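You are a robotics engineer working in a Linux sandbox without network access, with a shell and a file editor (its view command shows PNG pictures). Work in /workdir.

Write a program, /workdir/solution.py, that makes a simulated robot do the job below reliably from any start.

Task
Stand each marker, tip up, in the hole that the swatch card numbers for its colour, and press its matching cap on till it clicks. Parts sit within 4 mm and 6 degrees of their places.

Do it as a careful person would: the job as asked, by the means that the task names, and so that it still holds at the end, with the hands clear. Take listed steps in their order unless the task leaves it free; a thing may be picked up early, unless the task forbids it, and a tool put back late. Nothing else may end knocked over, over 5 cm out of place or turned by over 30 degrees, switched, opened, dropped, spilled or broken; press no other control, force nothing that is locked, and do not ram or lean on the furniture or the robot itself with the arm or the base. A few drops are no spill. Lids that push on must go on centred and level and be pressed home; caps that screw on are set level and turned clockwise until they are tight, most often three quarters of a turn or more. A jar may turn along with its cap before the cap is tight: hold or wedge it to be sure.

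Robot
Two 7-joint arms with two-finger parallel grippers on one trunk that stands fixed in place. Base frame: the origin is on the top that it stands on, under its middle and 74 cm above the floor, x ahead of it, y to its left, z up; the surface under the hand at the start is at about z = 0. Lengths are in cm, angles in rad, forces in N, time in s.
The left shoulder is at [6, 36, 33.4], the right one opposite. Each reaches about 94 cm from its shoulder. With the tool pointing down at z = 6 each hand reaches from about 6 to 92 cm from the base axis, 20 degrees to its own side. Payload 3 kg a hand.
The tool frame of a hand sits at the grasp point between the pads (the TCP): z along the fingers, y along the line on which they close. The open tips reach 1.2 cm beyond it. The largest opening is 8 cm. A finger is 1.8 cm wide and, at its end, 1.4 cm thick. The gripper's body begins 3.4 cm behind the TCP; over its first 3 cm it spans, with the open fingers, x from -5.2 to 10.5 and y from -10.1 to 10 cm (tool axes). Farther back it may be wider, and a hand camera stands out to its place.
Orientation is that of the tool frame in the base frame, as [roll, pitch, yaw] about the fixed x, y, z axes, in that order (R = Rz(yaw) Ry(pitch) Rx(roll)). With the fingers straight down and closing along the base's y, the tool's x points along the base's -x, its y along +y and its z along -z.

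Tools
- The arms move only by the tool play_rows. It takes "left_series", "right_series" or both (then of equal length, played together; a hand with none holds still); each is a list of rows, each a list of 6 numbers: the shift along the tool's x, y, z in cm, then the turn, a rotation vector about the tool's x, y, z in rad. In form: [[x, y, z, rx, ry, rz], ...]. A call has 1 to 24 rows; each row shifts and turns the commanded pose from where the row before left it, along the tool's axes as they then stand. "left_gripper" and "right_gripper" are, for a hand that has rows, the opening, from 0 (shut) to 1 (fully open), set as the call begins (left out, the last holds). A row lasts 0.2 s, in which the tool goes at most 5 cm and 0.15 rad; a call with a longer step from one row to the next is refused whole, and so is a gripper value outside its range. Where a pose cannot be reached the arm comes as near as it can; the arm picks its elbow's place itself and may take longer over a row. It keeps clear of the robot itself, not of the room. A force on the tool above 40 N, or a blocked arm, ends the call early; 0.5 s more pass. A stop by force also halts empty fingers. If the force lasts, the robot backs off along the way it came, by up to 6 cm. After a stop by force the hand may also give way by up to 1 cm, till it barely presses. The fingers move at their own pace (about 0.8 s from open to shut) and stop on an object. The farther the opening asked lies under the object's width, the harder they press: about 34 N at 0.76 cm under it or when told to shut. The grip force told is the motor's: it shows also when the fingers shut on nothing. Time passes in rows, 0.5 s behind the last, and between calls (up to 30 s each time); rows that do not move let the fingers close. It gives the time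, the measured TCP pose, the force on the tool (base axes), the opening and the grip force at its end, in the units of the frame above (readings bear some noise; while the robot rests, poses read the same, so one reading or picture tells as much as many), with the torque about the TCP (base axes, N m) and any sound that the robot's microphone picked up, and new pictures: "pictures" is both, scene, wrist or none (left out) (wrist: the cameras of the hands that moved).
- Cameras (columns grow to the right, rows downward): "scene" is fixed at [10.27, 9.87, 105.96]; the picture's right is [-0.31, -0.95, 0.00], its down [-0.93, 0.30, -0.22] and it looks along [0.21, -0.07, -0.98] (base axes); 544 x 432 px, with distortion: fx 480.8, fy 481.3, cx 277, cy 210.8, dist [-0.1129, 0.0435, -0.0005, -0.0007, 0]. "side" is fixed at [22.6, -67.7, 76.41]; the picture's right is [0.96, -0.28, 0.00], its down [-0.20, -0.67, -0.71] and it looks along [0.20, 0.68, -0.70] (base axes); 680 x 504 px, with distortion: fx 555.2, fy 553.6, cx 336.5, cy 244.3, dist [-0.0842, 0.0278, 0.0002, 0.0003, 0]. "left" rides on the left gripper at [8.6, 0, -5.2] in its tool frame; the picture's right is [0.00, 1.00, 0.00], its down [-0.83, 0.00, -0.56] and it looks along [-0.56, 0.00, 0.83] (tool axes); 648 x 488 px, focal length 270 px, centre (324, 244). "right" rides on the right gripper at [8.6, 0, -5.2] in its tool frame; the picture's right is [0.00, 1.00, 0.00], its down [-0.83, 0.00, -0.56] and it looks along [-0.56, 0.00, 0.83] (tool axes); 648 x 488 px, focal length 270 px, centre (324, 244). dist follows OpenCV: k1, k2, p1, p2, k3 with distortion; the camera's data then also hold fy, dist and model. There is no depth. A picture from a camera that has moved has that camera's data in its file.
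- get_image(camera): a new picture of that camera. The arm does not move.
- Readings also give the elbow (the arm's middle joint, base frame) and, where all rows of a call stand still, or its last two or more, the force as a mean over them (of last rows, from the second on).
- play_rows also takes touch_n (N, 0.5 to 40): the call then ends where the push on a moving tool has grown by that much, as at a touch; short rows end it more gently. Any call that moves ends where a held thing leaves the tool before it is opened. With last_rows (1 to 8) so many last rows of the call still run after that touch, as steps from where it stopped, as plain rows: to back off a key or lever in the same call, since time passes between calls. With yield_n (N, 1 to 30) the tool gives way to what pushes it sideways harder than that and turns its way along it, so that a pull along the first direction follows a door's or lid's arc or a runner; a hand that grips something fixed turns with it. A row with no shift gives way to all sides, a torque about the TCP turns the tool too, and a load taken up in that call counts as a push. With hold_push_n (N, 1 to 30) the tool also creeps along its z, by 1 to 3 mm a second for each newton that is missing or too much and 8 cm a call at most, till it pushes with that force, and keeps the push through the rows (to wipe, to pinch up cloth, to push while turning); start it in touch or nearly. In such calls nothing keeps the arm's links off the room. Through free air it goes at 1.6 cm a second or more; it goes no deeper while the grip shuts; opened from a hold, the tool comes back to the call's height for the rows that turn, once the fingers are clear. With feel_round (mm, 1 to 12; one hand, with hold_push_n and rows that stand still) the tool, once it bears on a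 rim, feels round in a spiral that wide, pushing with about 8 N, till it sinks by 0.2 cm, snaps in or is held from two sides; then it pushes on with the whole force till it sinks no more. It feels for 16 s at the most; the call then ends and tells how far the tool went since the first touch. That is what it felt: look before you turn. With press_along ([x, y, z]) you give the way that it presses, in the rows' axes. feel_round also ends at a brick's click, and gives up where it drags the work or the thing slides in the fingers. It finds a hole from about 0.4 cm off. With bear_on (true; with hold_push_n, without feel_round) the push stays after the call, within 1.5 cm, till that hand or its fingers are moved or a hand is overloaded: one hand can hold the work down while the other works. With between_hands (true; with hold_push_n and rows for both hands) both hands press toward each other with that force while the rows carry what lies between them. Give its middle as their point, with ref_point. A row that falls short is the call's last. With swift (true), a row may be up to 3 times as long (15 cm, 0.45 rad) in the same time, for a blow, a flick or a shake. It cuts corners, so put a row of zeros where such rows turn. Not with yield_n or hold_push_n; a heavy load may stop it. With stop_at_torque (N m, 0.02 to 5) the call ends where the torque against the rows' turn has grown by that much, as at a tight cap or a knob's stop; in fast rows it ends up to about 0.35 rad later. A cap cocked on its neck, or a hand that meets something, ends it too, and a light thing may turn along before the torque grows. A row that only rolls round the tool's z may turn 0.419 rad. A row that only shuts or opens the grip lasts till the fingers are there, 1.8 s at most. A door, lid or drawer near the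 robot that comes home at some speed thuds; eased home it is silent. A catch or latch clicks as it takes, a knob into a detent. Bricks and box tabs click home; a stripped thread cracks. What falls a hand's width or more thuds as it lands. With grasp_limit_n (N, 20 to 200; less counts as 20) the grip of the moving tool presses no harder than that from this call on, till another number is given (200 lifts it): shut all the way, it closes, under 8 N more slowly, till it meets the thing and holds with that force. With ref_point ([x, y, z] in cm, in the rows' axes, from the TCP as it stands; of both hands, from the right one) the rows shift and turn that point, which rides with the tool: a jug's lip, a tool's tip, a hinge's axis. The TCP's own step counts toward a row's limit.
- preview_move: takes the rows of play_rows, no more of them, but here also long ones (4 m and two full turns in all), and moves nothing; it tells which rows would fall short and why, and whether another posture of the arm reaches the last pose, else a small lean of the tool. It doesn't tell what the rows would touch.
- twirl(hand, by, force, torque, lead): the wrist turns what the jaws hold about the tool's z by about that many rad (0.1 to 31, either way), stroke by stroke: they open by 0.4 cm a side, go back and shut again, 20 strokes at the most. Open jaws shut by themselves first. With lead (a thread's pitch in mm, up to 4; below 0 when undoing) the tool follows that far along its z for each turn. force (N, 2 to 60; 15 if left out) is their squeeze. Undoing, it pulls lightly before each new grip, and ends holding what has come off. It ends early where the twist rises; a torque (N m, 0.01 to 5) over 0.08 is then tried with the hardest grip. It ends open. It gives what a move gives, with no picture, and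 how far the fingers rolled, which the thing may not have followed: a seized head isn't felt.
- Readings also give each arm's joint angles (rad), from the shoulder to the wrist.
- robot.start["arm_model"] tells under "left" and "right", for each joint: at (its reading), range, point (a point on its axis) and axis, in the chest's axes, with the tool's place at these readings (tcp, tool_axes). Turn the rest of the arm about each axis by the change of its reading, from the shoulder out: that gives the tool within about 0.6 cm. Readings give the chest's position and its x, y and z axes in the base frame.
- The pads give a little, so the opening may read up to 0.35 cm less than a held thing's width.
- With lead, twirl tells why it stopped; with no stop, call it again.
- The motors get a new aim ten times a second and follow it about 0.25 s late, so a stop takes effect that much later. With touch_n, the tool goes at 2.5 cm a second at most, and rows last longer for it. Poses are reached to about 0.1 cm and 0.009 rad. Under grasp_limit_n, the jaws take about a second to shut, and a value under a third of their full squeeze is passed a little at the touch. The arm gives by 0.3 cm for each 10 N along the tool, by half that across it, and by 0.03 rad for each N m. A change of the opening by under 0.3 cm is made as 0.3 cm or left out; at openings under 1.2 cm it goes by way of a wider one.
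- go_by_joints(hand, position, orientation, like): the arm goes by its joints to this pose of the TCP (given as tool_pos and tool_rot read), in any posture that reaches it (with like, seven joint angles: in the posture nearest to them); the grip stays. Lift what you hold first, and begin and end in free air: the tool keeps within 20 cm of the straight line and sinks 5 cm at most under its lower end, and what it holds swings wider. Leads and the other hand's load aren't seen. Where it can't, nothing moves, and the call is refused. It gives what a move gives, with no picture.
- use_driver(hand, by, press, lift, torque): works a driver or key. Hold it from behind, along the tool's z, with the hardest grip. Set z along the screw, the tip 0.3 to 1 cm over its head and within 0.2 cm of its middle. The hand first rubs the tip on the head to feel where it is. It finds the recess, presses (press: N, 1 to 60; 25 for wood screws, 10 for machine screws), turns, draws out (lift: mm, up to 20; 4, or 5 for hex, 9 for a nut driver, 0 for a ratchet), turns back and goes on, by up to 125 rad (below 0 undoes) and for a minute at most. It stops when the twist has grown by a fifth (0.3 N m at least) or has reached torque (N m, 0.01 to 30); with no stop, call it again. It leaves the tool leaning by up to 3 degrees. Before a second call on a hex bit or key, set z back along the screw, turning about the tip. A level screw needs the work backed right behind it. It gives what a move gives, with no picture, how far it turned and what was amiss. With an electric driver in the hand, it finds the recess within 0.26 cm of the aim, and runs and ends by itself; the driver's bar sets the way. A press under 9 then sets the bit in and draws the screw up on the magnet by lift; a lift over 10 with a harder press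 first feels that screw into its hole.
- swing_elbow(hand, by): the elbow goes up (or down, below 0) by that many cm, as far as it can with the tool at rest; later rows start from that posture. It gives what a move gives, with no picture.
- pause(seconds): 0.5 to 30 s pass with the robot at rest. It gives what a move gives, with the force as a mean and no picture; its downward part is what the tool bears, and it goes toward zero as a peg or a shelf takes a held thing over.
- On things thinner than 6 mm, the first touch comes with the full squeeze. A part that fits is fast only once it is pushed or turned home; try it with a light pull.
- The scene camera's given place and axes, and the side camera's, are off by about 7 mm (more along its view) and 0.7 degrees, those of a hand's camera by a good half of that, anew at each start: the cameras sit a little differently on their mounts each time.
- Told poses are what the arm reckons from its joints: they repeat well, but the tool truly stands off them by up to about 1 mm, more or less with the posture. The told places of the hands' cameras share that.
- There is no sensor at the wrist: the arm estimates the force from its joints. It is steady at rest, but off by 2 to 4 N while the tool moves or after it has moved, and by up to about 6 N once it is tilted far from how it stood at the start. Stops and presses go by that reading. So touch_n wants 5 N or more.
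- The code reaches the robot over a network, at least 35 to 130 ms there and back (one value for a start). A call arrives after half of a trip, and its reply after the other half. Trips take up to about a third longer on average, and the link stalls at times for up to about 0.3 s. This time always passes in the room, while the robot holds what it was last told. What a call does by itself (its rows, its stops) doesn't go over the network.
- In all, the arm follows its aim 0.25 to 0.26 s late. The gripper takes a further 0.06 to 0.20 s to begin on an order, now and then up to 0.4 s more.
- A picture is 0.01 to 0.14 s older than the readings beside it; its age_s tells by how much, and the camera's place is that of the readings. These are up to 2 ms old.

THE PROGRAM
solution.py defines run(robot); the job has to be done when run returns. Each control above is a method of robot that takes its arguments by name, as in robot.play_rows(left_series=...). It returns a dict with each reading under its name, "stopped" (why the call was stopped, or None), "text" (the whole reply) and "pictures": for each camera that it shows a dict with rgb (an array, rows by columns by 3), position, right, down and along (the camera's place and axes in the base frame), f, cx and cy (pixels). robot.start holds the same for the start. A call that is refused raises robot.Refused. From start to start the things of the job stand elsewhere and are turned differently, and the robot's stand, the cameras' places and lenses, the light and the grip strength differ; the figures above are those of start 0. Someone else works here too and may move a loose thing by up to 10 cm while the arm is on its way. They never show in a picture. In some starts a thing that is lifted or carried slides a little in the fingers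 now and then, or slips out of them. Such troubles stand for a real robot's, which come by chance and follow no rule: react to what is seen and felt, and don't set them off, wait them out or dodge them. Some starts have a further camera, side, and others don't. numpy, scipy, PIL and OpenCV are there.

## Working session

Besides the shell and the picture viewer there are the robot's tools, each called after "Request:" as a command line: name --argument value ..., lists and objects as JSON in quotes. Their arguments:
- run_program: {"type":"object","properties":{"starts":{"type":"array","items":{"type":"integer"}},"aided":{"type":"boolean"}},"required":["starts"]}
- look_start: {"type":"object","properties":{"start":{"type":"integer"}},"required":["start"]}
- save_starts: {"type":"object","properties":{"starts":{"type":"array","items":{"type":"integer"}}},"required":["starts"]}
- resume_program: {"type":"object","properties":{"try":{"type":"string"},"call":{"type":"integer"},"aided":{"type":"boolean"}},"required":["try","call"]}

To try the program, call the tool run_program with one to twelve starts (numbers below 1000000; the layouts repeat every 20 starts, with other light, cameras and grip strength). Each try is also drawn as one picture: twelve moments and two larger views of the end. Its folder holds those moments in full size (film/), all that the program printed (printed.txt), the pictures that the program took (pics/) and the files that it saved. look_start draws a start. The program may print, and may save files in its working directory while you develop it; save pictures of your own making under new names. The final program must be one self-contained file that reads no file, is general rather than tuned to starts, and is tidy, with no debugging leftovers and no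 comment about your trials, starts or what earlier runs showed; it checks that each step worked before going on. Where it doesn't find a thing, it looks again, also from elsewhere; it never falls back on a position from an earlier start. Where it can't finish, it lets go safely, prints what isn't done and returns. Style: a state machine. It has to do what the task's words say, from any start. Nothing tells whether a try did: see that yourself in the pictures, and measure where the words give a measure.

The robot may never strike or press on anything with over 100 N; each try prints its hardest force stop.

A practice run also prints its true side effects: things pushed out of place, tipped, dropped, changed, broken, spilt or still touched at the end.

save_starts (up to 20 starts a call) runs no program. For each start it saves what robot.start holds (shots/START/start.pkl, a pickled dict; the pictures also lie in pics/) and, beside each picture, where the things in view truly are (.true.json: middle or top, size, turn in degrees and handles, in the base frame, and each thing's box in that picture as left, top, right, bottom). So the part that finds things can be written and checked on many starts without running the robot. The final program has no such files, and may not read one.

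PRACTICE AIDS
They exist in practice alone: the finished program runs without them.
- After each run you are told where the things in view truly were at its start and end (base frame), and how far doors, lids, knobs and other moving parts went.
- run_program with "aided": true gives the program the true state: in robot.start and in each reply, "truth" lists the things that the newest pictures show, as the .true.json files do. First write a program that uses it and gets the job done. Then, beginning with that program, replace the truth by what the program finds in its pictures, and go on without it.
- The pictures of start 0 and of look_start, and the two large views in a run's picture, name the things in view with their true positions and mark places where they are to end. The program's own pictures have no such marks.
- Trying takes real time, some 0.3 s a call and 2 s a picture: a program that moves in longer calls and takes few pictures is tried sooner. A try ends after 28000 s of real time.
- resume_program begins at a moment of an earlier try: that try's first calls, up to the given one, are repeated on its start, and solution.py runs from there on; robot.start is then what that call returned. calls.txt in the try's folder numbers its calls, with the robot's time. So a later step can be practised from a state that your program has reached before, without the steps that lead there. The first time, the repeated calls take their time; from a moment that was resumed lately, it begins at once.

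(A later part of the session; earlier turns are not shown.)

```bash
cd /workdir; grep -n -i violet runs/011_start56/trace.txt; tail -20 runs/011_start56/trace.txt; cat runs/011_start56/printed.txt | tail; cat src/h_job.py
```

```text
1:  59    78 SURVEY - -> CHOOSE unsure ['mred', 'mblue', 'cviolet'] worst [27.16 -0.48  5.27] cpu 43
216: 453   868 CHOOSE mviolet -> REVIEW  cpu 8
224: 459   888 REVIEW mviolet -> CHOOSE  cpu 0
225: 459   888 CHOOSE mviolet -> SEARCH  cpu 0
226: 476   918 SEARCH mviolet -> CHOOSE sure True flat True at [26.65 24.03  2.49] err [ 0.05  0.03 -0.01] tilt 90/90 cpu 3
227: 476   918 CHOOSE cviolet -> SEARCH  cpu 0
228: 487   939 SEARCH cviolet -> CHOOSE sure True flat True at [41.16  3.73  1.77] err [-0.14  0.03 -0.03] tilt 90/90 cpu 0
229: 487   939 CHOOSE mviolet -> REVIEW  cpu 9
237: 491   956 REVIEW mviolet -> CHOOSE  cpu 0
238: 491   956 CHOOSE mviolet -> SEARCH  cpu 0
239: 497   967 SEARCH mviolet -> CHOOSE sure True flat True at [26.65 24.04  2.49] err [ 0.05  0.04 -0.01] tilt 90/90 cpu 1
240: 497   967 CHOOSE cviolet -> SEARCH  cpu 0
241: 502   974 SEARCH cviolet -> CHOOSE sure True flat True at [41.2   3.74  1.77] err [-0.1   0.04 -0.03] tilt 90/90 cpu 1
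242: 502   974 CHOOSE mviolet -> REVIEW  cpu 6
250: 506   989 REVIEW mviolet -> DONE  cpu 0
 491   956     fit_standing cred sup 0.89 end [24.61  1.93 12.49] top [24.6   1.93 17.09] err [-0.1   0.03 -0.01] tilt 0/0
 491   956     fit_standing cpink sup 0.95 end [24.7  -2.96 12.48] top [24.71 -2.98 17.08] err [ 0.01 -0.07 -0.02] tilt 0/0
 491   956     fit_standing cblue sup 0.94 end [29.68  1.87 12.43] top [29.69  1.85 17.03] err [-0.02 -0.04 -0.07] tilt 0/0
 491   956     fit_standing cteal sup 0.95 end [29.65  6.72 12.41] top [29.65  6.72 17.01] err [-0.05  0.02 -0.09] tilt 0/0
 491   956     fit_standing cyellow sup 0.87 end [29.74 -7.75 12.55] top [29.77 -7.78 17.15] err [-0.04  0.03  0.05] tilt 1/0
 491   956     fit_standing cgreen sup 0.94 end [29.69 -2.93 12.44] top [29.71 -2.96 17.04] err [-0.1  -0.04 -0.06] tilt 0/0
 491   956 REVIEW mviolet -> CHOOSE  cpu 0
 491   956 CHOOSE mviolet -> SEARCH  cpu 0
 497   967 SEARCH mviolet -> CHOOSE sure True flat True at [26.65 24.04  2.49] err [ 0.05  0.04 -0.01] tilt 90/90 cpu 1
 497   967 CHOOSE cviolet -> SEARCH  cpu 0
 502   974 SEARCH cviolet -> CHOOSE sure True flat True at [41.2   3.74  1.77] err [-0.1   0.04 -0.03] tilt 90/90 cpu 1
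 502   974 CHOOSE mviolet -> REVIEW  cpu 6
 506   989     fit_standing corange sup 0.93 end [24.63  6.71 12.56] top [24.62  6.69 17.16] err [0.02 0.   0.06] tilt 0/0
 506   989     fit_standing cred sup 0.87 end [24.62  1.93 12.5 ] top [24.6   1.93 17.1 ] err [-0.09  0.03  0.  ] tilt 0/0
 506   989     fit_standing cpink sup 0.97 end [24.71 -2.95 12.48] top [24.72 -2.99 17.08] err [ 0.01 -0.07 -0.02] tilt 0/0
 506   989     fit_standing cblue sup 0.96 end [29.72  1.86 12.46] top [29.75  1.82 17.06] err [ 0.03 -0.06 -0.04] tilt 1/0
 506   989     fit_standing cteal sup 0.97 end [29.65  6.72 12.41] top [29.65  6.72 17.01] err [-0.05  0.02 -0.09] tilt 0/0
 506   989     fit_standing cyellow sup 0.87 end [29.74 -7.75 12.56] top [29.78 -7.79 17.16] err [-0.04  0.03  0.06] tilt 1/0
 506   989     fit_standing cgreen sup 0.96 end [29.69 -2.93 12.46] top [29.7  -2.96 17.06] err [-0.1  -0.05 -0.04] tilt 0/0
 506   989 REVIEW mviolet -> DONE  cpu 0
Not done: the marker of hue 275 degrees is not in its place.
Not done: the cap of hue 275 degrees is not in its place.
calls 511 wall 2007 cpu 173


# ---------------------------------------------------------------- the job

MOST_TRIES = 9              # for each part in each round
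MOST_ROUNDS = 3
MOST_UPSETS = 8             # interrupted moves in a row
IN_PLACE = 0.36             # the support that shows a part where it belongs
# Where to feel for a way in, ahead of and beside the best guess. The camera is less sure of how far ahead.
PROBES = ((0, 0), (0.2, 0), (-0.2, 0), (0, 0.17), (0, -0.17), (0.4, 0), (-0.4, 0))


class State(Enum):
    SURVEY = auto()         # find the holes, read the card, map the work place and the parts
    CHOOSE = auto()         # the next part, and how to take it
    SEARCH = auto()         # look for a part that isn't where it was
    APPROACH = auto()       # go over it and look once more
    PICK = auto()
    LAY_DOWN = auto()       # put it where it can be taken properly
    CARRY = auto()          # swing it upright over its place
    STAND = auto()          # a marker into its hole
    PRESS = auto()          # a cap onto its marker
    CONFIRM = auto()        # see that it stayed there
    TAMP = auto()           # push home a cap that has not clicked
    RECOVER = auto()        # a move ended early
    REVIEW = auto()         # look over the work, and take up again what isn't done
    DONE = auto()


class Interrupted(Exception):
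    """A move could not be made or did not get there, or the part left the fingers."""


class Job:
    def __init__(self, robot):
        self.robot = robot
        self.arms = [Arm(robot, "left"), Arm(robot, "right")]
        self.place = self.planner = None
        self.markers, self.caps = [], []
        self.parked = set()
        self.part = self.grasp = None       # the part in work, and how it is taken
        self.grip = None                    # where it is in the tool frame, while it is held
        self.heading = 0.0                  # of the hand that sets it in place
        self.relay = False                  # it is only to be laid down elsewhere
        self.upsets = self.rounds = 0

    def run(self):
        state = State.SURVEY
        while state is not State.DONE:
            try:
                state = getattr(self, state.name.lower())()
            except (Interrupted, self.robot.Refused):
                state = State.RECOVER
        self.finish()

    # -- moving about

    def parking(self, arm):
        beside = 40 if self.place is None else min(46, 47 + arm.side * self.place.middle[1])
        return Pose(np.array([40, arm.side * beside, 36.0]), arm.mirrored(110), 0.0)

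    def park(self, arm):
        if arm not in self.parked:
            self.travel(arm, self.parking(arm), alone=False)
            arm.straighten()
            self.parked.add(arm)

    def route(self, arm, goal, opening=None):
        """The corners of a free way to goal for the hand and what it holds, or None."""
        if self.planner is None:
            return [pose.at_height(max(arm.pose.pos[2], goal.pos[2])) for pose in (arm.pose, goal)]
        carrying = self.grip is not None and arm is self.arm
        held = self.grip.at(np.array([0, self.part.shape.length])) if carrying else None
        cloud = self.planner.obstacles(self.part if carrying else None)
        return self.planner.route(arm, goal, cloud, held, max(arm.width, opening or 0))

    def travel(self, arm, goal, opening=None, alone=True):
        """Up, across and down to goal, with the other arm out of the way."""
        for other in self.arms:
            if alone and other is not arm:
                self.park(other)
        self.parked.discard(arm)
        goal = arm.wound(goal)
        corners = self.route(arm, goal, opening)
        if corners is None:
            raise Interrupted
        if np.linalg.norm(corners[0].pos - arm.pose.pos) > 0.1:
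            self.shift(arm, corners[0])
        arm.next_opening = opening
        if not all(arm.fly(corner) for corner in corners[1:]):
            raise Interrupted
        if abs(arm.joints[2]) > 0.4:
            arm.straighten()
        if np.linalg.norm(goal.pos - arm.pose.pos) > 0.02:
            self.shift(arm, goal)

    def shift(self, arm, *poses, **options):
        if self.dropped() or not arm.move(*poses, **options):
            raise Interrupted

    def views_from(self, viewpoints):
        """A view from each of these (arm, pose) that can be got to."""
        for arm, pose in viewpoints:
            with suppress(Interrupted):
                self.travel(arm, pose, FULL_OPENING)
                yield View(arm)

    def views_of_block(self):
        return self.views_from(self.planner.viewpoints(self.place.middle + 6 * UP, 22, FROM_BEYOND))

    # -- the part in the fingers

    def dropped(self):
        return self.grip is not None and self.arm.width < 0.5

    def held_axis(self):
        return self.grip.from_frame(self.arm.pos, self.arm.rot)

    def upright_at(self, end):
        return upright_pose(self.grip, end, self.heading)

    def check_hold(self):
        """Look at the part in the fingers and bring the grip up to date. Gives the view."""
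        view = View(self.arm)
        grip, support = fit_held(self.part, view, self.grasp.grip)
        if support > 0.4:
            self.grip = grip
        return view

    def thread(self, ledge, height, depth):
        """Lower the part from height above a ledge to depth below it, feeling about if it catches. True once past."""
        arm = self.arm
        for ahead, aside in PROBES:
            spot = ledge + ahead * direction(self.heading) + aside * direction(self.heading + 90)
            self.shift(arm, self.upright_at(spot + height * UP), step=1.0)
            arm.feel(self.upright_at(spot - depth * UP), step=0.3)
            sunk = ledge[2] - self.held_axis().end[2]
            if sunk > 0.6 * depth:
                return True
            self.shift(arm, arm.pose.raised(max(sunk, 0) + 0.5), step=0.5)
            height = max(-sunk, 0) + 0.5
        return False

    def lift_to(self, z):
        """Straight up, until the part's lower end is at this height."""
        self.shift(self.arm, self.arm.pose.raised(z - self.held_axis().end[2]), step=1.0)

    def let_go(self, axis, rise):
        """Open the fingers a little, so that the part stays at axis, and go straight up."""
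        self.arm.set_fingers(max(self.arm.width, self.grasp.width - 0.15) + 0.15 + 2 * RELEASE_GAP)
        self.part.axis, self.part.sure, self.grip = axis, False, None
        self.shift(self.arm, self.arm.pose.raised(rise), step=1.5)

    # -- states

    def survey(self):
        for arm in self.arms:
            self.shift(arm, arm.pose.at_height(38))
        views, card_views, holes = [], [], None
        overviews = ((0, 44, 0), (1, 42, -10), (0, 38, 12), (1, 48, 0))
        for view in self.views_from((self.arms[i], camera_pose([x, y, 42], 180, 30)) for i, x, y in overviews):
            views.append(view)
            holes = find_holes(view)
            if holes is not None:
                break
        for change in (0, 3, -3) if holes is not None else ():
            middle = holes.mean(axis=0)
            for arm in self.arms:
                at_card = camera_pose(middle + [5 + change, arm.side * 8, 31 + change], 180, -22)
                poses = [camera_pose(middle + [5 + change, arm.side * 25, 26], 180, 21)]
                poses += [viewing_pose(middle, arm.mirrored(az), tilt + change, 19, ahead)
                          for az, tilt, ahead in ((180, 38, 5), (90, 34, 8), (30, -15, 8), (0, -50, 32))]
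                card_views += self.views_from([(arm, at_card)])
                views += self.views_from((arm, pose) for pose in poses)
            measured = calibrate_cameras(views, holes)
            if measured is None:
                continue
            holes = measured
            balance_colours(views, holes)
            for view in card_views:
                view.calibrate()
            card = read_card(card_views, views, holes)
            if card is not None:
                self.take_stock(Workplace(views, holes, card), views, card_views)
                return State.CHOOSE
        return State.DONE

    def take_stock(self, place, views, card_views):
        self.place = place
        self.markers = [Part(MARKER, colour, hole) for colour, hole in zip(place.card.colours, place.card.holes)]
        self.caps = [Part(CAP, marker.colour, marker.hole, marker) for marker in self.markers]
        parts = self.markers + self.caps
        for part in parts:
            locate(place, part, views + card_views)
        place.map_fixtures(views, np.concatenate([np.zeros((0, 3))] + [part.points() for part in parts if part.axis]))
        self.planner = Planner(place, self.arms, parts)

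    def choose(self):
        """Row by row, the near one first, since the hand reaches in over the far one."""
        planner = self.planner
        left = [part for part in planner.parts if not part.home and part.tries < MOST_TRIES]
        for self.part in left:
            if planner.seated(self.part, self.part.axis):
                return State.CONFIRM
            if not self.part.sure:
                return State.SEARCH
        left.sort(key=lambda part: abs((part.axis.end - self.place.middle) @ self.place.axes[1]))
        # Standing markers leave the hand less room, so caps that would be shut in are moved first.
        early = [part for part in left if part.marker and not part.marker.home and not planner.can_wait(part)]
        steps = [(early, planner.moving_grasp, True)]
        for turn in range(4):
            due = [part for part in left if planner.turn(part) == turn and (part.marker is None or part.marker.home)]
            for least in (0.35, TIGHTEST):
                steps += [([part for part in due if part.flat], partial(planner.working_grasp, least=least), False),
                          (due, partial(planner.moving_grasp, least=least), True)]
        for parts, plan, self.relay in steps:
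            for self.part in parts:
                self.grasp = plan(self.part)
                if self.grasp:
                    self.arm = self.grasp.arm
                    return State.APPROACH
        return State.REVIEW

    def search(self):
        """Look where the part was last seen, then all over the work place."""
        part, place = self.part, self.place
        part.sure = False
        sweep = [place.middle + [x, y] @ place.axes - BLOCK_HEIGHT * UP
                 for x, y in ((12, 0), (8, 28), (8, -28), (-12, 0), (-10, 24), (-10, -24))]
        visited = []
        while sweep and not part.sure:
            middle = part.axis and part.axis.at(part.shape.length / 2)
            close = part.axis and len(visited) < 3 and all(np.linalg.norm(middle - spot) > 2 for spot in visited)
            visited += [middle] if close else []
            viewpoints = self.planner.viewpoints(*((middle, 24) if close else (sweep.pop(0), 32)), FROM_ABOVE)
            views = []
            for view in islice(self.views_from(viewpoints), 4 if close else 2):
                views.append(view)
                if len(views) > 1:
                    locate(place, part, views, any_slope=True)
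                if part.sure:
                    break
            for other in self.planner.parts:
                shown = other.sure and all(in_sight(view, other.shape, other.axis) for view in views)
                if other is not part and not other.home and len(views) > 1 and (shown or not other.sure):
                    locate(place, other, views)
        if not part.sure:
            part.tries = MOST_TRIES
        elif self.planner.seated(part, part.axis):
            return self.settle()
        return State.CHOOSE

    def approach(self):
        part, arm, grasp = self.part, self.arm, self.grasp
        part.tries += 1
        part.failures.append((grasp, 3.0))
        self.travel(arm, grasp.pose.raised(HOVER), grasp.opening)
        part.failures.pop()
        axis, support = fit_resting(part, View(arm))
        if support < WELL_SUPPORTED:
            return State.SEARCH
        pinch = (grasp.pose.pos - part.axis.end) @ part.axis.way
        moved = axis.at(pinch) - part.axis.at(pinch)
        turned = hue_gap(heading_of(axis.way), heading_of(part.axis.way)) * (abs(axis.way[2]) < STEEP)
        part.axis = axis
        if np.linalg.norm(moved) > 0.4 or abs(turned) > 8:
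            return State.CHOOSE
        pose = grasp.pose.shifted(moved * [1, 1, 0])
        self.grasp = grasp._replace(pose=pose._replace(az=pose.az + turned))
        return State.PICK

    def pick(self):
        part, arm, grasp = self.part, self.arm, self.grasp
        self.shift(arm, grasp.pose.raised(3.5))
        blocked = arm.feel(grasp.pose, step=0.3) and arm.pos[2] > grasp.pose.pos[2] + 0.2
        if not blocked:
            arm.set_fingers(0.0)
        if blocked or not -0.45 < arm.width - grasp.width < 0.35:
            part.sure = False
            part.failures.append((grasp, 0.45))
            arm.set_fingers(grasp.opening)
            self.shift(arm, arm.pose.raised(HOVER))
            return State.SEARCH
        self.grip, self.upsets = grasp.grip, 0
        self.shift(arm, arm.pose.raised(3), step=1.0)
        return State.LAY_DOWN if self.relay else State.CARRY

    def lay_down(self):
        """On a free spot of the mat, or else back where it was."""
        part, arm = self.part, self.arm
        spots = self.planner.lay_bys(part, arm, self.grip, arm.width) if self.upsets < 3 else ()
        spot = next((pose for pose in spots if self.route(arm, pose.raised(4))), None)
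        pose = spot or self.grasp.pose
        self.travel(arm, pose.raised(4))
        arm.feel(pose, step=0.35)
        if not spot:
            part.failures.append((self.grasp, 3.0))
            self.let_go(part.axis, 5)
            return State.SEARCH
        self.let_go(self.planner.lying_under(part, self.held_axis()), 5)
        part.sure = part.flat = True
        return State.CHOOSE

    def carry(self):
        part, arm, planner = self.part, self.arm, self.planner
        pose = planner.seating(part, arm, self.grip, planner.obstacles(part, part.marker))
        if pose is None:
            return State.LAY_DOWN
        self.heading = pose.az
        self.travel(arm, pose.raised(9.5))
        self.check_hold()
        return State.STAND if part.shape is MARKER else State.PRESS

    def sight_hole(self, view):
        """The part's hole, as this view sees it and the free ones round it."""
        holes = self.place.holes
        free = holes[[marker.hole for marker in self.markers if not marker.home]]
        offsets = [view.at_height(pixel, holes[0, 2]) - free[i] for i, pixel in spot_holes(view, free, 0.5).items()]
        return holes[self.part.hole] + (np.median(offsets, axis=0) if offsets else 0)

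    def stand(self):
        hole = self.place.holes[self.part.hole]
        for height in (1.6, 2.6):
            self.shift(self.arm, self.upright_at(hole + height * UP), step=2.0)
            if self.thread(self.sight_hole(self.check_hold()), 0.9, HOLE_DEPTH + 0.3):
                self.let_go(self.planner.seat(self.part), 6)
                return State.CONFIRM
        return State.LAY_DOWN

    def press(self):
        cap, marker, seat = self.part, self.part.marker, self.planner.seat(self.part)
        for height in (1.6, 2.6, 1.2):
            tip = marker.axis.at(MARKER.length)
            self.shift(self.arm, self.upright_at(tip + height * UP), step=2.0)
            self.stands(marker, self.check_hold())
            if self.thread(marker.axis.at(NOSE), MARKER.length - NOSE + 0.7, 0.95) and self.push_home(seat.end):
                cap.clicked = self.arm.clicked
                self.let_go(seat, 4.5)
                return State.CONFIRM
            self.lift_to(tip[2] + 1.6)
        marker.home = marker.sure = False
        return State.LAY_DOWN

    def push_home(self, seat):
        """Push the cap down its marker. True if it clicked, or is at least borne by the marker's shoulder."""
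        arm = self.arm
        arm.clicked = False
        arm.feel(self.upright_at(seat + 0.5 * UP), step=0.3)
        borne = False
        if self.held_axis().end[2] < seat[2] + 1.2:
            for force in (20, 33):
                if not arm.clicked:
                    borne |= arm.feel(self.upright_at(seat - 1.5 * UP), force, step=0.12) or arm.force[2] > 12
        return arm.clicked or borne

    def stands(self, part, view):
        """Whether the view shows the part where it belongs; if so, its place is brought up to date."""
        axis, support = fit_standing(part, view, self.planner.seat(part))
        if support < IN_PLACE or not self.planner.seated(part, axis):
            return False
        part.axis = axis
        return True

    def confirm(self):
        if any(self.stands(self.part, view) for view in chain([View(self.arm)], islice(self.views_of_block(), 3))):
            return self.settle()
        self.part.clicked = False
        return State.SEARCH

    def settle(self):
        """The part is where it belongs. A cap is home only once it has clicked."""
        if self.part.shape is CAP and not self.part.clicked:
            return State.TAMP
        self.part.home = self.part.sure = True
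        return State.CHOOSE

    def tamp(self):
        """Push on the cap's top with the shut fingers, harder than a grip can."""
        cap = self.part
        cap.tries += 1
        self.arm = arm = self.planner.nearest_arms(cap.axis.end)[0]
        pose = arm.wound(Pose(cap.axis.at(CAP.length) + finger_reach(0) * UP, arm.mirrored(150), 0.0))
        self.travel(arm, pose.raised(2.5), 0.0)
        arm.clicked = False
        borne = arm.feel(pose.raised(-1), step=0.3) and arm.feel(arm.pose.raised(-2.5), 32, step=0.12)
        # A cap that bears this much at the height of its seat was home already.
        cap.clicked = arm.clicked or (borne and arm.pos[2] - finger_reach(0) < self.planner.seat(cap).at(CAP.length)[2] + 0.2)
        self.shift(arm, arm.pose.raised(5))
        cap.home = cap.sure = cap.clicked
        return State.CHOOSE

    def recover(self):
        self.upsets += 1
        if self.upsets > MOST_UPSETS:
            return State.DONE
        if self.dropped():
            part, axis = self.part, self.held_axis()
            part.axis = self.planner.seat(part)
            if np.linalg.norm((axis.end - part.axis.end)[:2]) > 1:
                part.axis = self.planner.lying_under(part, axis)
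            part.sure, self.grip = False, None
        for arm in self.arms:
            arm.adopt_reading()
            if arm.pos[2] < 24:
                arm.move(arm.pose.raised(5), step=1.0)
            arm.straighten()
        if self.planner is None:
            return State.SURVEY
        self.part.tries += 1
        return State.CHOOSE if self.grip is None else State.LAY_DOWN

    def review(self):
        unseen = [cap if cap.home else cap.marker for cap in self.caps if cap.marker.home]
        for view in islice(self.views_of_block(), 3):
            unseen = [part for part in unseen if not self.stands(part, view)]
            if not unseen:
                break
        for part in unseen:
            part.home = False
        for part in self.planner.parts:
            if not part.home:
                part.sure, part.tries, part.failures = False, 0, []
        self.rounds += 1
        return State.DONE if self.rounds == MOST_ROUNDS or all(cap.home for cap in self.caps) else State.CHOOSE

    def finish(self):
        if self.grip is not None:
            self.arm.feel(self.arm.pose.at_height(self.place.table_z))
            with suppress(Interrupted):
                self.let_go(self.held_axis(), 8)
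        for arm in self.arms:
            with suppress(Interrupted):
                self.park(arm)
        if self.planner is None:
            print("Not done: the block and the swatch card could not be made out.")
        for part in self.markers + self.caps:
            if not part.home:
                print(f"Not done: the {part.shape.name} of hue {part.colour.hue:.0f} degrees is not in its place.")


def run(robot):
    Job(robot).run()
```

```bash
cd /workdir; cat src/a_basics.py src/b_arm.py src/g_find.py
```

```text
"""Stand eight markers in the holes that the swatch card gives their colours, and cap them.

Lengths are in cm, forces in N, and headings and tilts in degrees.
"""
from collections import namedtuple
from contextlib import suppress
from enum import Enum, auto
from functools import cache, partial
from heapq import heappop, heappush, merge
from itertools import chain, islice, product

import cv2
import numpy as np
from scipy.optimize import least_squares, linear_sum_assignment
from scipy.spatial import cKDTree
from scipy.spatial.transform import Rotation

UP = np.array([0.0, 0.0, 1.0])


# ---------------------------------------------------------------- geometry

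def unit(v):
    return v / np.maximum(np.linalg.norm(v, axis=-1, keepdims=True), 1e-9)


def direction(heading):
    """The level unit vector(s) with this heading."""
    a = np.radians(heading)
    return np.stack([np.cos(a), np.sin(a), np.zeros_like(a)], axis=-1)


def heading_of(v):
    return float(np.degrees(np.arctan2(v[1], v[0])))


def turn_about(axis, angle):
    x, y, z = axis
    cross = np.array([[0, -z, y], [z, 0, -x], [-y, x, 0]])
    return np.eye(3) + np.sin(angle) * cross + (1 - np.cos(angle)) * cross @ cross


def turn_between(a, b):
    """The rotation vector, in the axes of a, that turns frame a into frame b."""
    return Rotation.from_matrix(a.T @ b).as_rotvec()


def tool_frame(az, tilt):
    """Tool axes with the fingers closing level: the camera's side heads to az and is raised by tilt."""
    a, t = np.radians(az), np.radians(tilt)
    ca, sa, ct, st = np.cos(a), np.sin(a), np.cos(t), np.sin(t)
    return np.array([[ca * ct, sa, ca * st], [sa * ct, -ca, sa * st], [st, 0.0, -ct]])


class Pose(namedtuple("Pose", "pos az tilt")):
    """A pose of the TCP."""

    @property
    def rot(self):
        return tool_frame(self.az, self.tilt)

    def shifted(self, by):
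        return self._replace(pos=self.pos + by)

    def raised(self, by):
        return self.shifted(by * UP)

    def at_height(self, z):
        return self.raised(z - self.pos[2])

    def towards(self, other, share):
        return Pose(*(a + (b - a) * share for a, b in zip(self, other)))

    def line_to(self, other, step, turn):
        """Poses on the way to other, at most step cm and turn rad apart."""
        angle = np.radians(np.hypot(other.az - self.az, other.tilt - self.tilt))
        n = int(np.ceil(max(np.linalg.norm(other.pos - self.pos) / step, angle / turn, 1)))
        return [self.towards(other, (i + 1) / n) for i in range(n)]


# ---------------------------------------------------------------- arms

LENS = np.array([8.6, 0.0, -5.2])          # the hand camera's place in the tool frame
LENS_AIM = np.array([-0.56, 0.0, 0.83])    # and the way it looks
FULL_OPENING = 8.0
ROWS_PER_CALL = 24


def camera_pose(eye, az, tilt):
    """The tool pose that puts the hand camera at eye."""
    return Pose(np.asarray(eye, float) - tool_frame(az, tilt) @ LENS, az, tilt)


def viewing_pose(target, az, tilt, distance, ahead=0.0):
    """The tool pose that shows target from this distance, ahead degrees clear of the picture's middle."""
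    return camera_pose(target - distance * tool_frame(az, tilt + ahead) @ LENS_AIM, az, tilt)


class Arm:
    """One arm: its kinematics, its last readings and the pose it was last told."""

    def __init__(self, robot, name):
        self.robot, self.name = robot, name
        self.side = 1 if name == "left" else -1
        model = robot.start["arm_model"][name]
        chest = np.array(robot.start["chest position"])
        self.joint_zero = np.array(model["at"])
        self.joint_range = np.array(model["range"])
        self.joint_points = np.array(model["point"]) + chest
        self.joint_axes = unit(np.array(model["axis"]))
        self.zero_pos = np.array(model["tcp"]) + chest
        self.zero_rot = Rotation.from_matrix(np.array(model["tool_axes"]).T).as_matrix()
        self.mount = np.zeros(6)           # correction of the camera's told place: shift and turn
        self.gains = np.ones(3)            # its white balance
        self.elbow_limit = self.side * self.joint_points[0, 1] + 5    # how far out to its side the elbow may go
        self.clicked = False
        self.read(robot.start)
        self.next_opening = None           # set as the next rows begin
        self.aim_pos, self.aim_rot = self.pos, self.rot
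        self.pose = Pose(self.pos, 180.0, 0.0)
        self.adopt_reading()
        rest = self.joints * [0, 1, 0, 1, 0, 1, 0]
        self.postures = [(Pose(self.forward(rest)[0], 180.0, 0.0), rest)]

    def read(self, reply):
        self.pos = np.array(reply[self.name + "_tool_pos"], float)
        self.rot = Rotation.from_euler("xyz", reply[self.name + "_tool_rot"]).as_matrix()
        self.joints = np.array(reply[self.name + "_joint angles"], float)
        self.force = np.array(reply[self.name + "_contact_force"], float)
        self.width = reply[self.name + "_width"]
        self.stopped = reply.get("stopped")
        heard = str(reply.get("heard") or "")
        self.clicked = self.clicked or "snap" in heard or "click" in heard

    def adopt_reading(self):
        """Take the measured pose for the commanded one."""
        self.aim_pos, self.aim_rot = self.pos, self.rot
        az = heading_of(self.rot[:, 1]) + 90
        az += 360 * round((self.pose.az - az) / 360)
        self.pose = Pose(self.pos, az, np.degrees(np.arctan2(self.rot[2, 0], -self.rot[2, 2])))

    def wound(self, pose):
        """The pose with its heading counted the way round that the wrist turns to it."""
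        middle = 180 - 80 * self.side
        return pose._replace(az=middle + (pose.az - middle + 180) % 360 - 180)

    def mirrored(self, az):
        """For a heading of the left hand, the one that mirrors it on this side."""
        return 180 + self.side * (az - 180)

    def forward(self, joints):
        """TCP position and axes, and each joint's point and axis."""
        rot, shift, points, axes = np.eye(3), np.zeros(3), [], []
        for point, axis, angle in zip(self.joint_points, self.joint_axes, joints - self.joint_zero):
            points.append(rot @ point + shift)
            axes.append(rot @ axis)
            turn = turn_about(axis, angle)
            shift = shift + rot @ (point - turn @ point)
            rot = rot @ turn
        return rot @ self.zero_pos + shift, rot @ self.zero_rot, np.array(points), np.array(axes)

    def leeway(self, joints):
        return np.minimum(joints - self.joint_range[:, 0], self.joint_range[:, 1] - joints)

    def solve(self, joints, pose, upright):
        """The least change of the joints that reaches a nearby pose, or None near their limits."""
        want = pose.rot
        for _ in range(7):
            pos, rot, points, axes = self.forward(joints)
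            error = np.r_[(pose.pos - pos) / 100, 0.5 * np.cross(rot.T, want.T).sum(axis=0)]
            if np.abs(error).max() < 2e-3:
                inside = self.side * points[3, 1] < self.elbow_limit
                return joints if self.leeway(joints).min() > 0.06 and joints[3] > 0.8 and inside else None
            jacobian = np.vstack([np.cross(axes, pos - points).T / 100, axes.T])
            jacobian[:, 2] *= not upright
            change = jacobian.T @ np.linalg.solve(jacobian @ jacobian.T + 1e-5 * np.eye(6), error)
            if np.abs(change).max() > 0.9:
                return None
            joints = joints + change
        return None

    def track(self, joints, poses, upright):
        """The joints at each of these poses in turn, as far as they can be reached."""
        reached = []
        for pose in poses:
            joints = self.solve(joints, pose, upright)
            if joints is None:
                break
            reached.append(joints)
        return reached

    def posture(self, pose):
        """The joints that reach pose with the elbow upright, or None. It works from the nearest known pose."""
        def distance(known):
            return np.abs(known[0].pos - pose.pos).sum() + (abs(known[0].az - pose.az) + abs(known[0].tilt - pose.tilt)) / 3

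        for known in (min(self.postures, key=distance), self.postures[0]):
            poses = known[0].line_to(pose, 8, 0.3)
            reached = self.track(known[1], poses, True)
            if len(reached) == len(poses):
                if distance(known) > 25:
                    self.postures.append((pose, reached[-1]))
                return reached[-1]
        return None

    def straighten(self):
        """Bring the elbow back upright, with the tool in free air."""
        joints, pose = self.posture(self.pose), self.pose
        if joints is None or np.abs(joints - self.joints).max() < 0.1:
            return
        try:
            self.read(self.robot.go_by_joints(
                hand=self.name, position=pose.pos.tolist(), like=joints.tolist(),
                orientation=Rotation.from_matrix(pose.rot).as_euler("xyz").tolist()))
        except self.robot.Refused:
            return
        self.adopt_reading()

    def fly(self, goal):
        """Go straight to goal through free air, keeping the elbow from drifting. True if it got there."""
        def rows_ahead():
            reached = self.track(self.joints, poses[:ROWS_PER_CALL], False)
            return next((i for i, joints in enumerate(reached) if abs(joints[2]) > 0.6), len(reached))

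        poses = self.pose.line_to(goal, 4.0, 0.125) + [goal]
        while poses:
            if rows_ahead() < min(3, len(poses)):
                self.straighten()
            count = max(rows_ahead(), 3)
            if not self.play(poses[:count]):
                return False
            poses = poses[count:]
        return True

    def play(self, poses, **options):
        """Play one row for each pose. True if they all ran."""
        if self.next_opening is not None:
            options[self.name + "_gripper"] = float(min(self.next_opening / FULL_OPENING, 1))
            self.next_opening = None
        for first in range(0, len(poses), ROWS_PER_CALL):
            rows = []
            for self.pose in poses[first:first + ROWS_PER_CALL]:
                rot = self.pose.rot
                shift = self.aim_rot.T @ (self.pose.pos - self.aim_pos)
                rows.append([*shift.tolist(), *turn_between(self.aim_rot, rot).tolist()])
                self.aim_pos, self.aim_rot = self.pose.pos, rot
            self.read(self.robot.play_rows(**{self.name + "_series": rows}, **options))
            lag, twist = self.pos - self.aim_pos, turn_between(self.aim_rot, self.rot)
            if self.stopped or np.linalg.norm(lag) > 1.5 or np.linalg.norm(twist) > 0.08:
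                self.adopt_reading()
                return False
            if np.linalg.norm(self.force) < 6:
                # The commanded pose is never told: in free air the readings keep its reckoning true.
                self.aim_pos = self.aim_pos + 0.3 * lag
                self.aim_rot = self.aim_rot @ Rotation.from_rotvec(0.3 * twist).as_matrix()
        return True

    def move(self, *corners, step=4.0, turn=0.125, **options):
        """Go through these poses in straight lines, resting for a row at each corner."""
        poses, at = [], self.pose
        for corner in corners:
            poses += at.line_to(corner, step, turn) + [corner]
            at = corner
        return self.play(poses, **options)

    def feel(self, pose, force=6.0, step=0.5):
        """Go slowly to pose. True if something was touched on the way."""
        return not self.play(self.pose.line_to(pose, step, 0.05), touch_n=force)

    def set_fingers(self, opening):
        self.next_opening = opening
        self.play([self.pose] * 3)

    def picture(self):
        return self.robot.get_image(camera=self.name)["pictures"][self.name]



# ---------------------------------------------------------------- keeping track of the parts

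WELL_SUPPORTED = 0.55

# flat: it is known to lie level on the surface under it.  stereo: it was seen from two sides.
Sighting = namedtuple("Sighting", "axis support flat stereo")


def in_sight(view, shape, axis):
    return view.shows(axis.at(np.linspace(0, shape.length, 5))).mean() > 0.9 and view.steepness(axis.end) > 0.55


def behind(view, points, part):
    """Which of these points the view sees in line with a part."""
    ends = view.project(part.axis.at(np.array([-0.3, part.shape.length + 0.3])))
    offsets, span = view.project(points) - ends[0], ends[1] - ends[0]
    shares = np.clip(offsets @ span / max(span @ span, 1), 0, 1)
    width = 1.1 * view.focal / np.linalg.norm(part.axis.at(part.shape.length) - view.eye)
    return np.linalg.norm(offsets - shares[..., None] * span, axis=-1) < width


def unclaimed(place, part, view, points):
    """Which of these points could show the part's colour because it is there, and for no other reason."""
    free = view.shows(points) & (view.steepness(points) > 0.55) & ~on_card(place.card, view, points)
    return free & ~behind(view, points, part.marker) if part.marker and part.marker.axis else free


def level_guesses(place, part, views):
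    """Where the part may be lying, going by single views; the likeliest first."""
    low, high = (place.level(z, 0.35).reshape(-1, 3) for z in (place.mat_z + 0.8, place.middle[2] + 0.7))
    grid = np.concatenate([low, high[place.beyond(place.block, high) < 2]])
    found = [search_picture(view, part.shape, part.colour, grid[unclaimed(place, part, view, grid)]) for view in views]
    axes = [axis for score, axis in sorted(found, key=lambda guess: -guess[0])[:3] if score > 0.3]
    return axes + [Axis(axis.at(MARKER.length), -axis.way) for axis in axes[:2] if part.shape is MARKER]


def sloping_guesses(place, part, views):
    """Where the part may be leaning or standing on end, going by where the views agree on its colour."""
    shape, cell = part.shape, 0.4
    flat = place.level(place.table_z, cell).reshape(-1, 3)
    points = np.concatenate([flat + height * UP for height in np.arange(0.4, 10.5, cell)])
    votes = np.zeros(len(points))
    for view in views:
        coloured = np.nonzero(sample(part.colour.match(view.rgb, 12).astype(np.float32), view.project(points)) > 0.5)[0]
        votes[coloured] += unclaimed(place, part, view, points[coloured])
    points = points[votes >= max(2, votes.max() - (len(views) > 2))]
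    if len(points) < 4:
        return []
    crowds = cKDTree(points).query_ball_point(points, 0.6 * shape.length)
    points = points[max(crowds, key=len)]
    middle = points.mean(axis=0)
    if shape is MARKER:
        way = np.linalg.svd(points - middle, full_matrices=False)[2][0]
        middle = middle + np.quantile((points - middle) @ way, [0.02, 0.98]).mean() * way
        return [Axis(middle - side * shape.length / 2 * way, side * way) for side in (1, -1)]
    slopes = np.radians(np.arange(-90, 91, 15.0))[:, None, None]
    ways = (np.cos(slopes) * direction(np.arange(0, 360, 15.0)) + np.sin(slopes) * UP).reshape(-1, 3)
    ends = middle - shape.anchor * ways
    scores = sum(likeness(view, shape, part.colour, ends, ways) for view in views)
    return [Axis(ends[i], ways[i]) for i in np.argsort(-scores)[:2]]


def flat_height(place, shape, axis):
    """The height of a part's axis if it lies flat about here; None where it can't."""
    line = axis.at(np.linspace(0, shape.length, 5))
    if place.beyond(place.block, line[2]) < 0:
        surface = place.middle[2]
    elif place.beyond(place.mat, line[2]) < -0.3:
        on_rails = shape is MARKER and line[2, 2] - shape.radius > place.mat_z + RAIL_HEIGHT / 2
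        surface = place.mat_z + on_rails * RAIL_HEIGHT
    elif place.beyond(place.mat, line).min() > 0.4:
        surface = place.table_z
    else:
        return None
    near = np.abs(line[:, 2] - surface - shape.radius).max() < (0.5 if shape is MARKER else 1.5)
    return surface + shape.radius if near else None


def sight(place, part, views, axis):
    """Fit a loose part from a rough guess. A slope hardly shows in pictures, so flat is preferred where it fits."""
    shape, ends = part.shape, np.array([0, part.shape.length])
    for doubt, least in ((1.2, 0.0), (0.4, 0.3)):
        showing = [view for view in views if in_sight(view, shape, axis)
                   and likeness(view, shape, part.colour, *axis)[0] >= least]
        showing = sorted(showing, key=lambda view: np.linalg.norm(view.eye - axis.end))[:4]
        if not showing:
            return Sighting(axis, 0.0, False, False)
        heights = [(station, UP, axis.at(station)[2], 1.0) for station in ends]
        axis, support = fit_outline(showing, shape, part.colour, axis, heights, doubt)
    rays = unit(np.array([view.eye for view in showing]) - axis.end)
    stereo, height = (rays @ rays.T).min() < np.cos(np.radians(14)), flat_height(place, shape, axis)
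    if height is not None:
        heights = [(station, UP, height, 0.02) for station in ends]
        flat, flat_support = fit_outline(showing, shape, part.colour, axis, heights, 0.3)
        if flat_support > support - 0.15:
            return Sighting(flat, flat_support, True, stereo)
    return Sighting(axis, support, False, stereo)


def locate(place, part, views, any_slope=False):
    """Look for a loose part in these views, and bring its place up to date if it shows."""
    sightings = [sight(place, part, views, part.axis)] if part.axis else []
    for guesses in (level_guesses, sloping_guesses)[:1 + any_slope]:
        if not any(sighting.support > 0.7 and sighting.stereo for sighting in sightings):
            sightings += [sight(place, part, views, guess) for guess in guesses(place, part, views)]
    sightings = [sighting for sighting in sightings if sighting.support > WELL_SUPPORTED]
    if sightings:
        best = max(sightings, key=lambda sighting: sighting.support + 0.15 * sighting.stereo + 0.05 * sighting.flat)
        if best.stereo or not part.sure:
            part.axis, part.flat, part.sure = best.axis, best.flat, best.stereo


def fit_resting(part, view):
    """A closer look at a part that should lie as before: (axis, support)."""
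    heights = [(station, UP, part.axis.at(station)[2], 0.02) for station in (0, part.shape.length)]
    return fit_outline([view], part.shape, part.colour, part.axis, heights, 0.6)


def fit_standing(part, view, seat):
    """A marker in its hole, or the cap on it, given where it belongs: (axis, support)."""
    shape, foot, mouth = (MARKER_IN_HOLE, 0.0, HOLE_DEPTH) if part.shape is MARKER else (CAP, -CAP_SEAT, HOLE_DEPTH - CAP_SEAT)
    toward = direction(heading_of(view.eye - seat.end))
    across = np.cross(UP, toward)
    beliefs = [(station, way, seat.at(station) @ way, tolerance) for station, way, tolerance in (
        (foot, UP, 0.5), (mouth, toward, 0.04), (mouth, across, 0.08), (foot, toward, 0.02), (foot, across, 0.15))]
    return fit_outline([view], shape, part.colour, seat, beliefs, 0.9)


def fit_held(part, view, grip):
    """Where a part is in the fingers: (grip, support). It is most likely where it was, but may have slid or swung."""
    shape, sideways = part.shape, view.tool_rot[:, 1]
    axis, pinch = grip.from_frame(view.tool_pos, view.tool_rot), -grip.end @ grip.way
    across = np.cross(axis.way, sideways)

    def swung(stations, swings):
        ways = np.multiply.outer(np.cos(swings), axis.way) + np.multiply.outer(np.sin(swings), across)
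        return Axis(axis.at(pinch) - np.asarray(stations)[..., None] * ways, ways)

    def fit(station, swing, slack):
        start, far = swung(station, swing), station - 100
        beliefs = [(station, sideways, view.tool_pos @ sideways, 0.1), (far, sideways, view.tool_pos @ sideways, 1.5),
                   (station, across, start.at(station) @ across, 0.05 * slack), (far, across, start.at(far) @ across, 2 * slack ** 2),
                   (station, axis.way, start.at(station) @ axis.way, 0.3 * slack)]
        found, support = fit_outline([view], shape, part.colour, start, beliefs, 0.5)
        return found.in_frame(view.tool_pos, view.tool_rot), support

    stayed, support = fit(pinch, 0.0, 1)
    fits, colour = [], palette(view, shape, part.colour, axis)[0]
    stations = np.arange(0.4, shape.length + 0.5, 0.1)
    for swing in np.radians(np.arange(-24, 25, 6 if shape is MARKER else 12)) if support < 0.9 else ():
        scores = likeness(view, shape, colour, *swung(stations, np.full(len(stations), swing)))
        fits.append(fit(stations[(scores - 0.02 * np.abs(stations - pinch)).argmax()], swing, 3))
    return max([(stayed, support), *fits], key=lambda fit: fit[1] + 0.1 * (fit[0] is stayed))
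```

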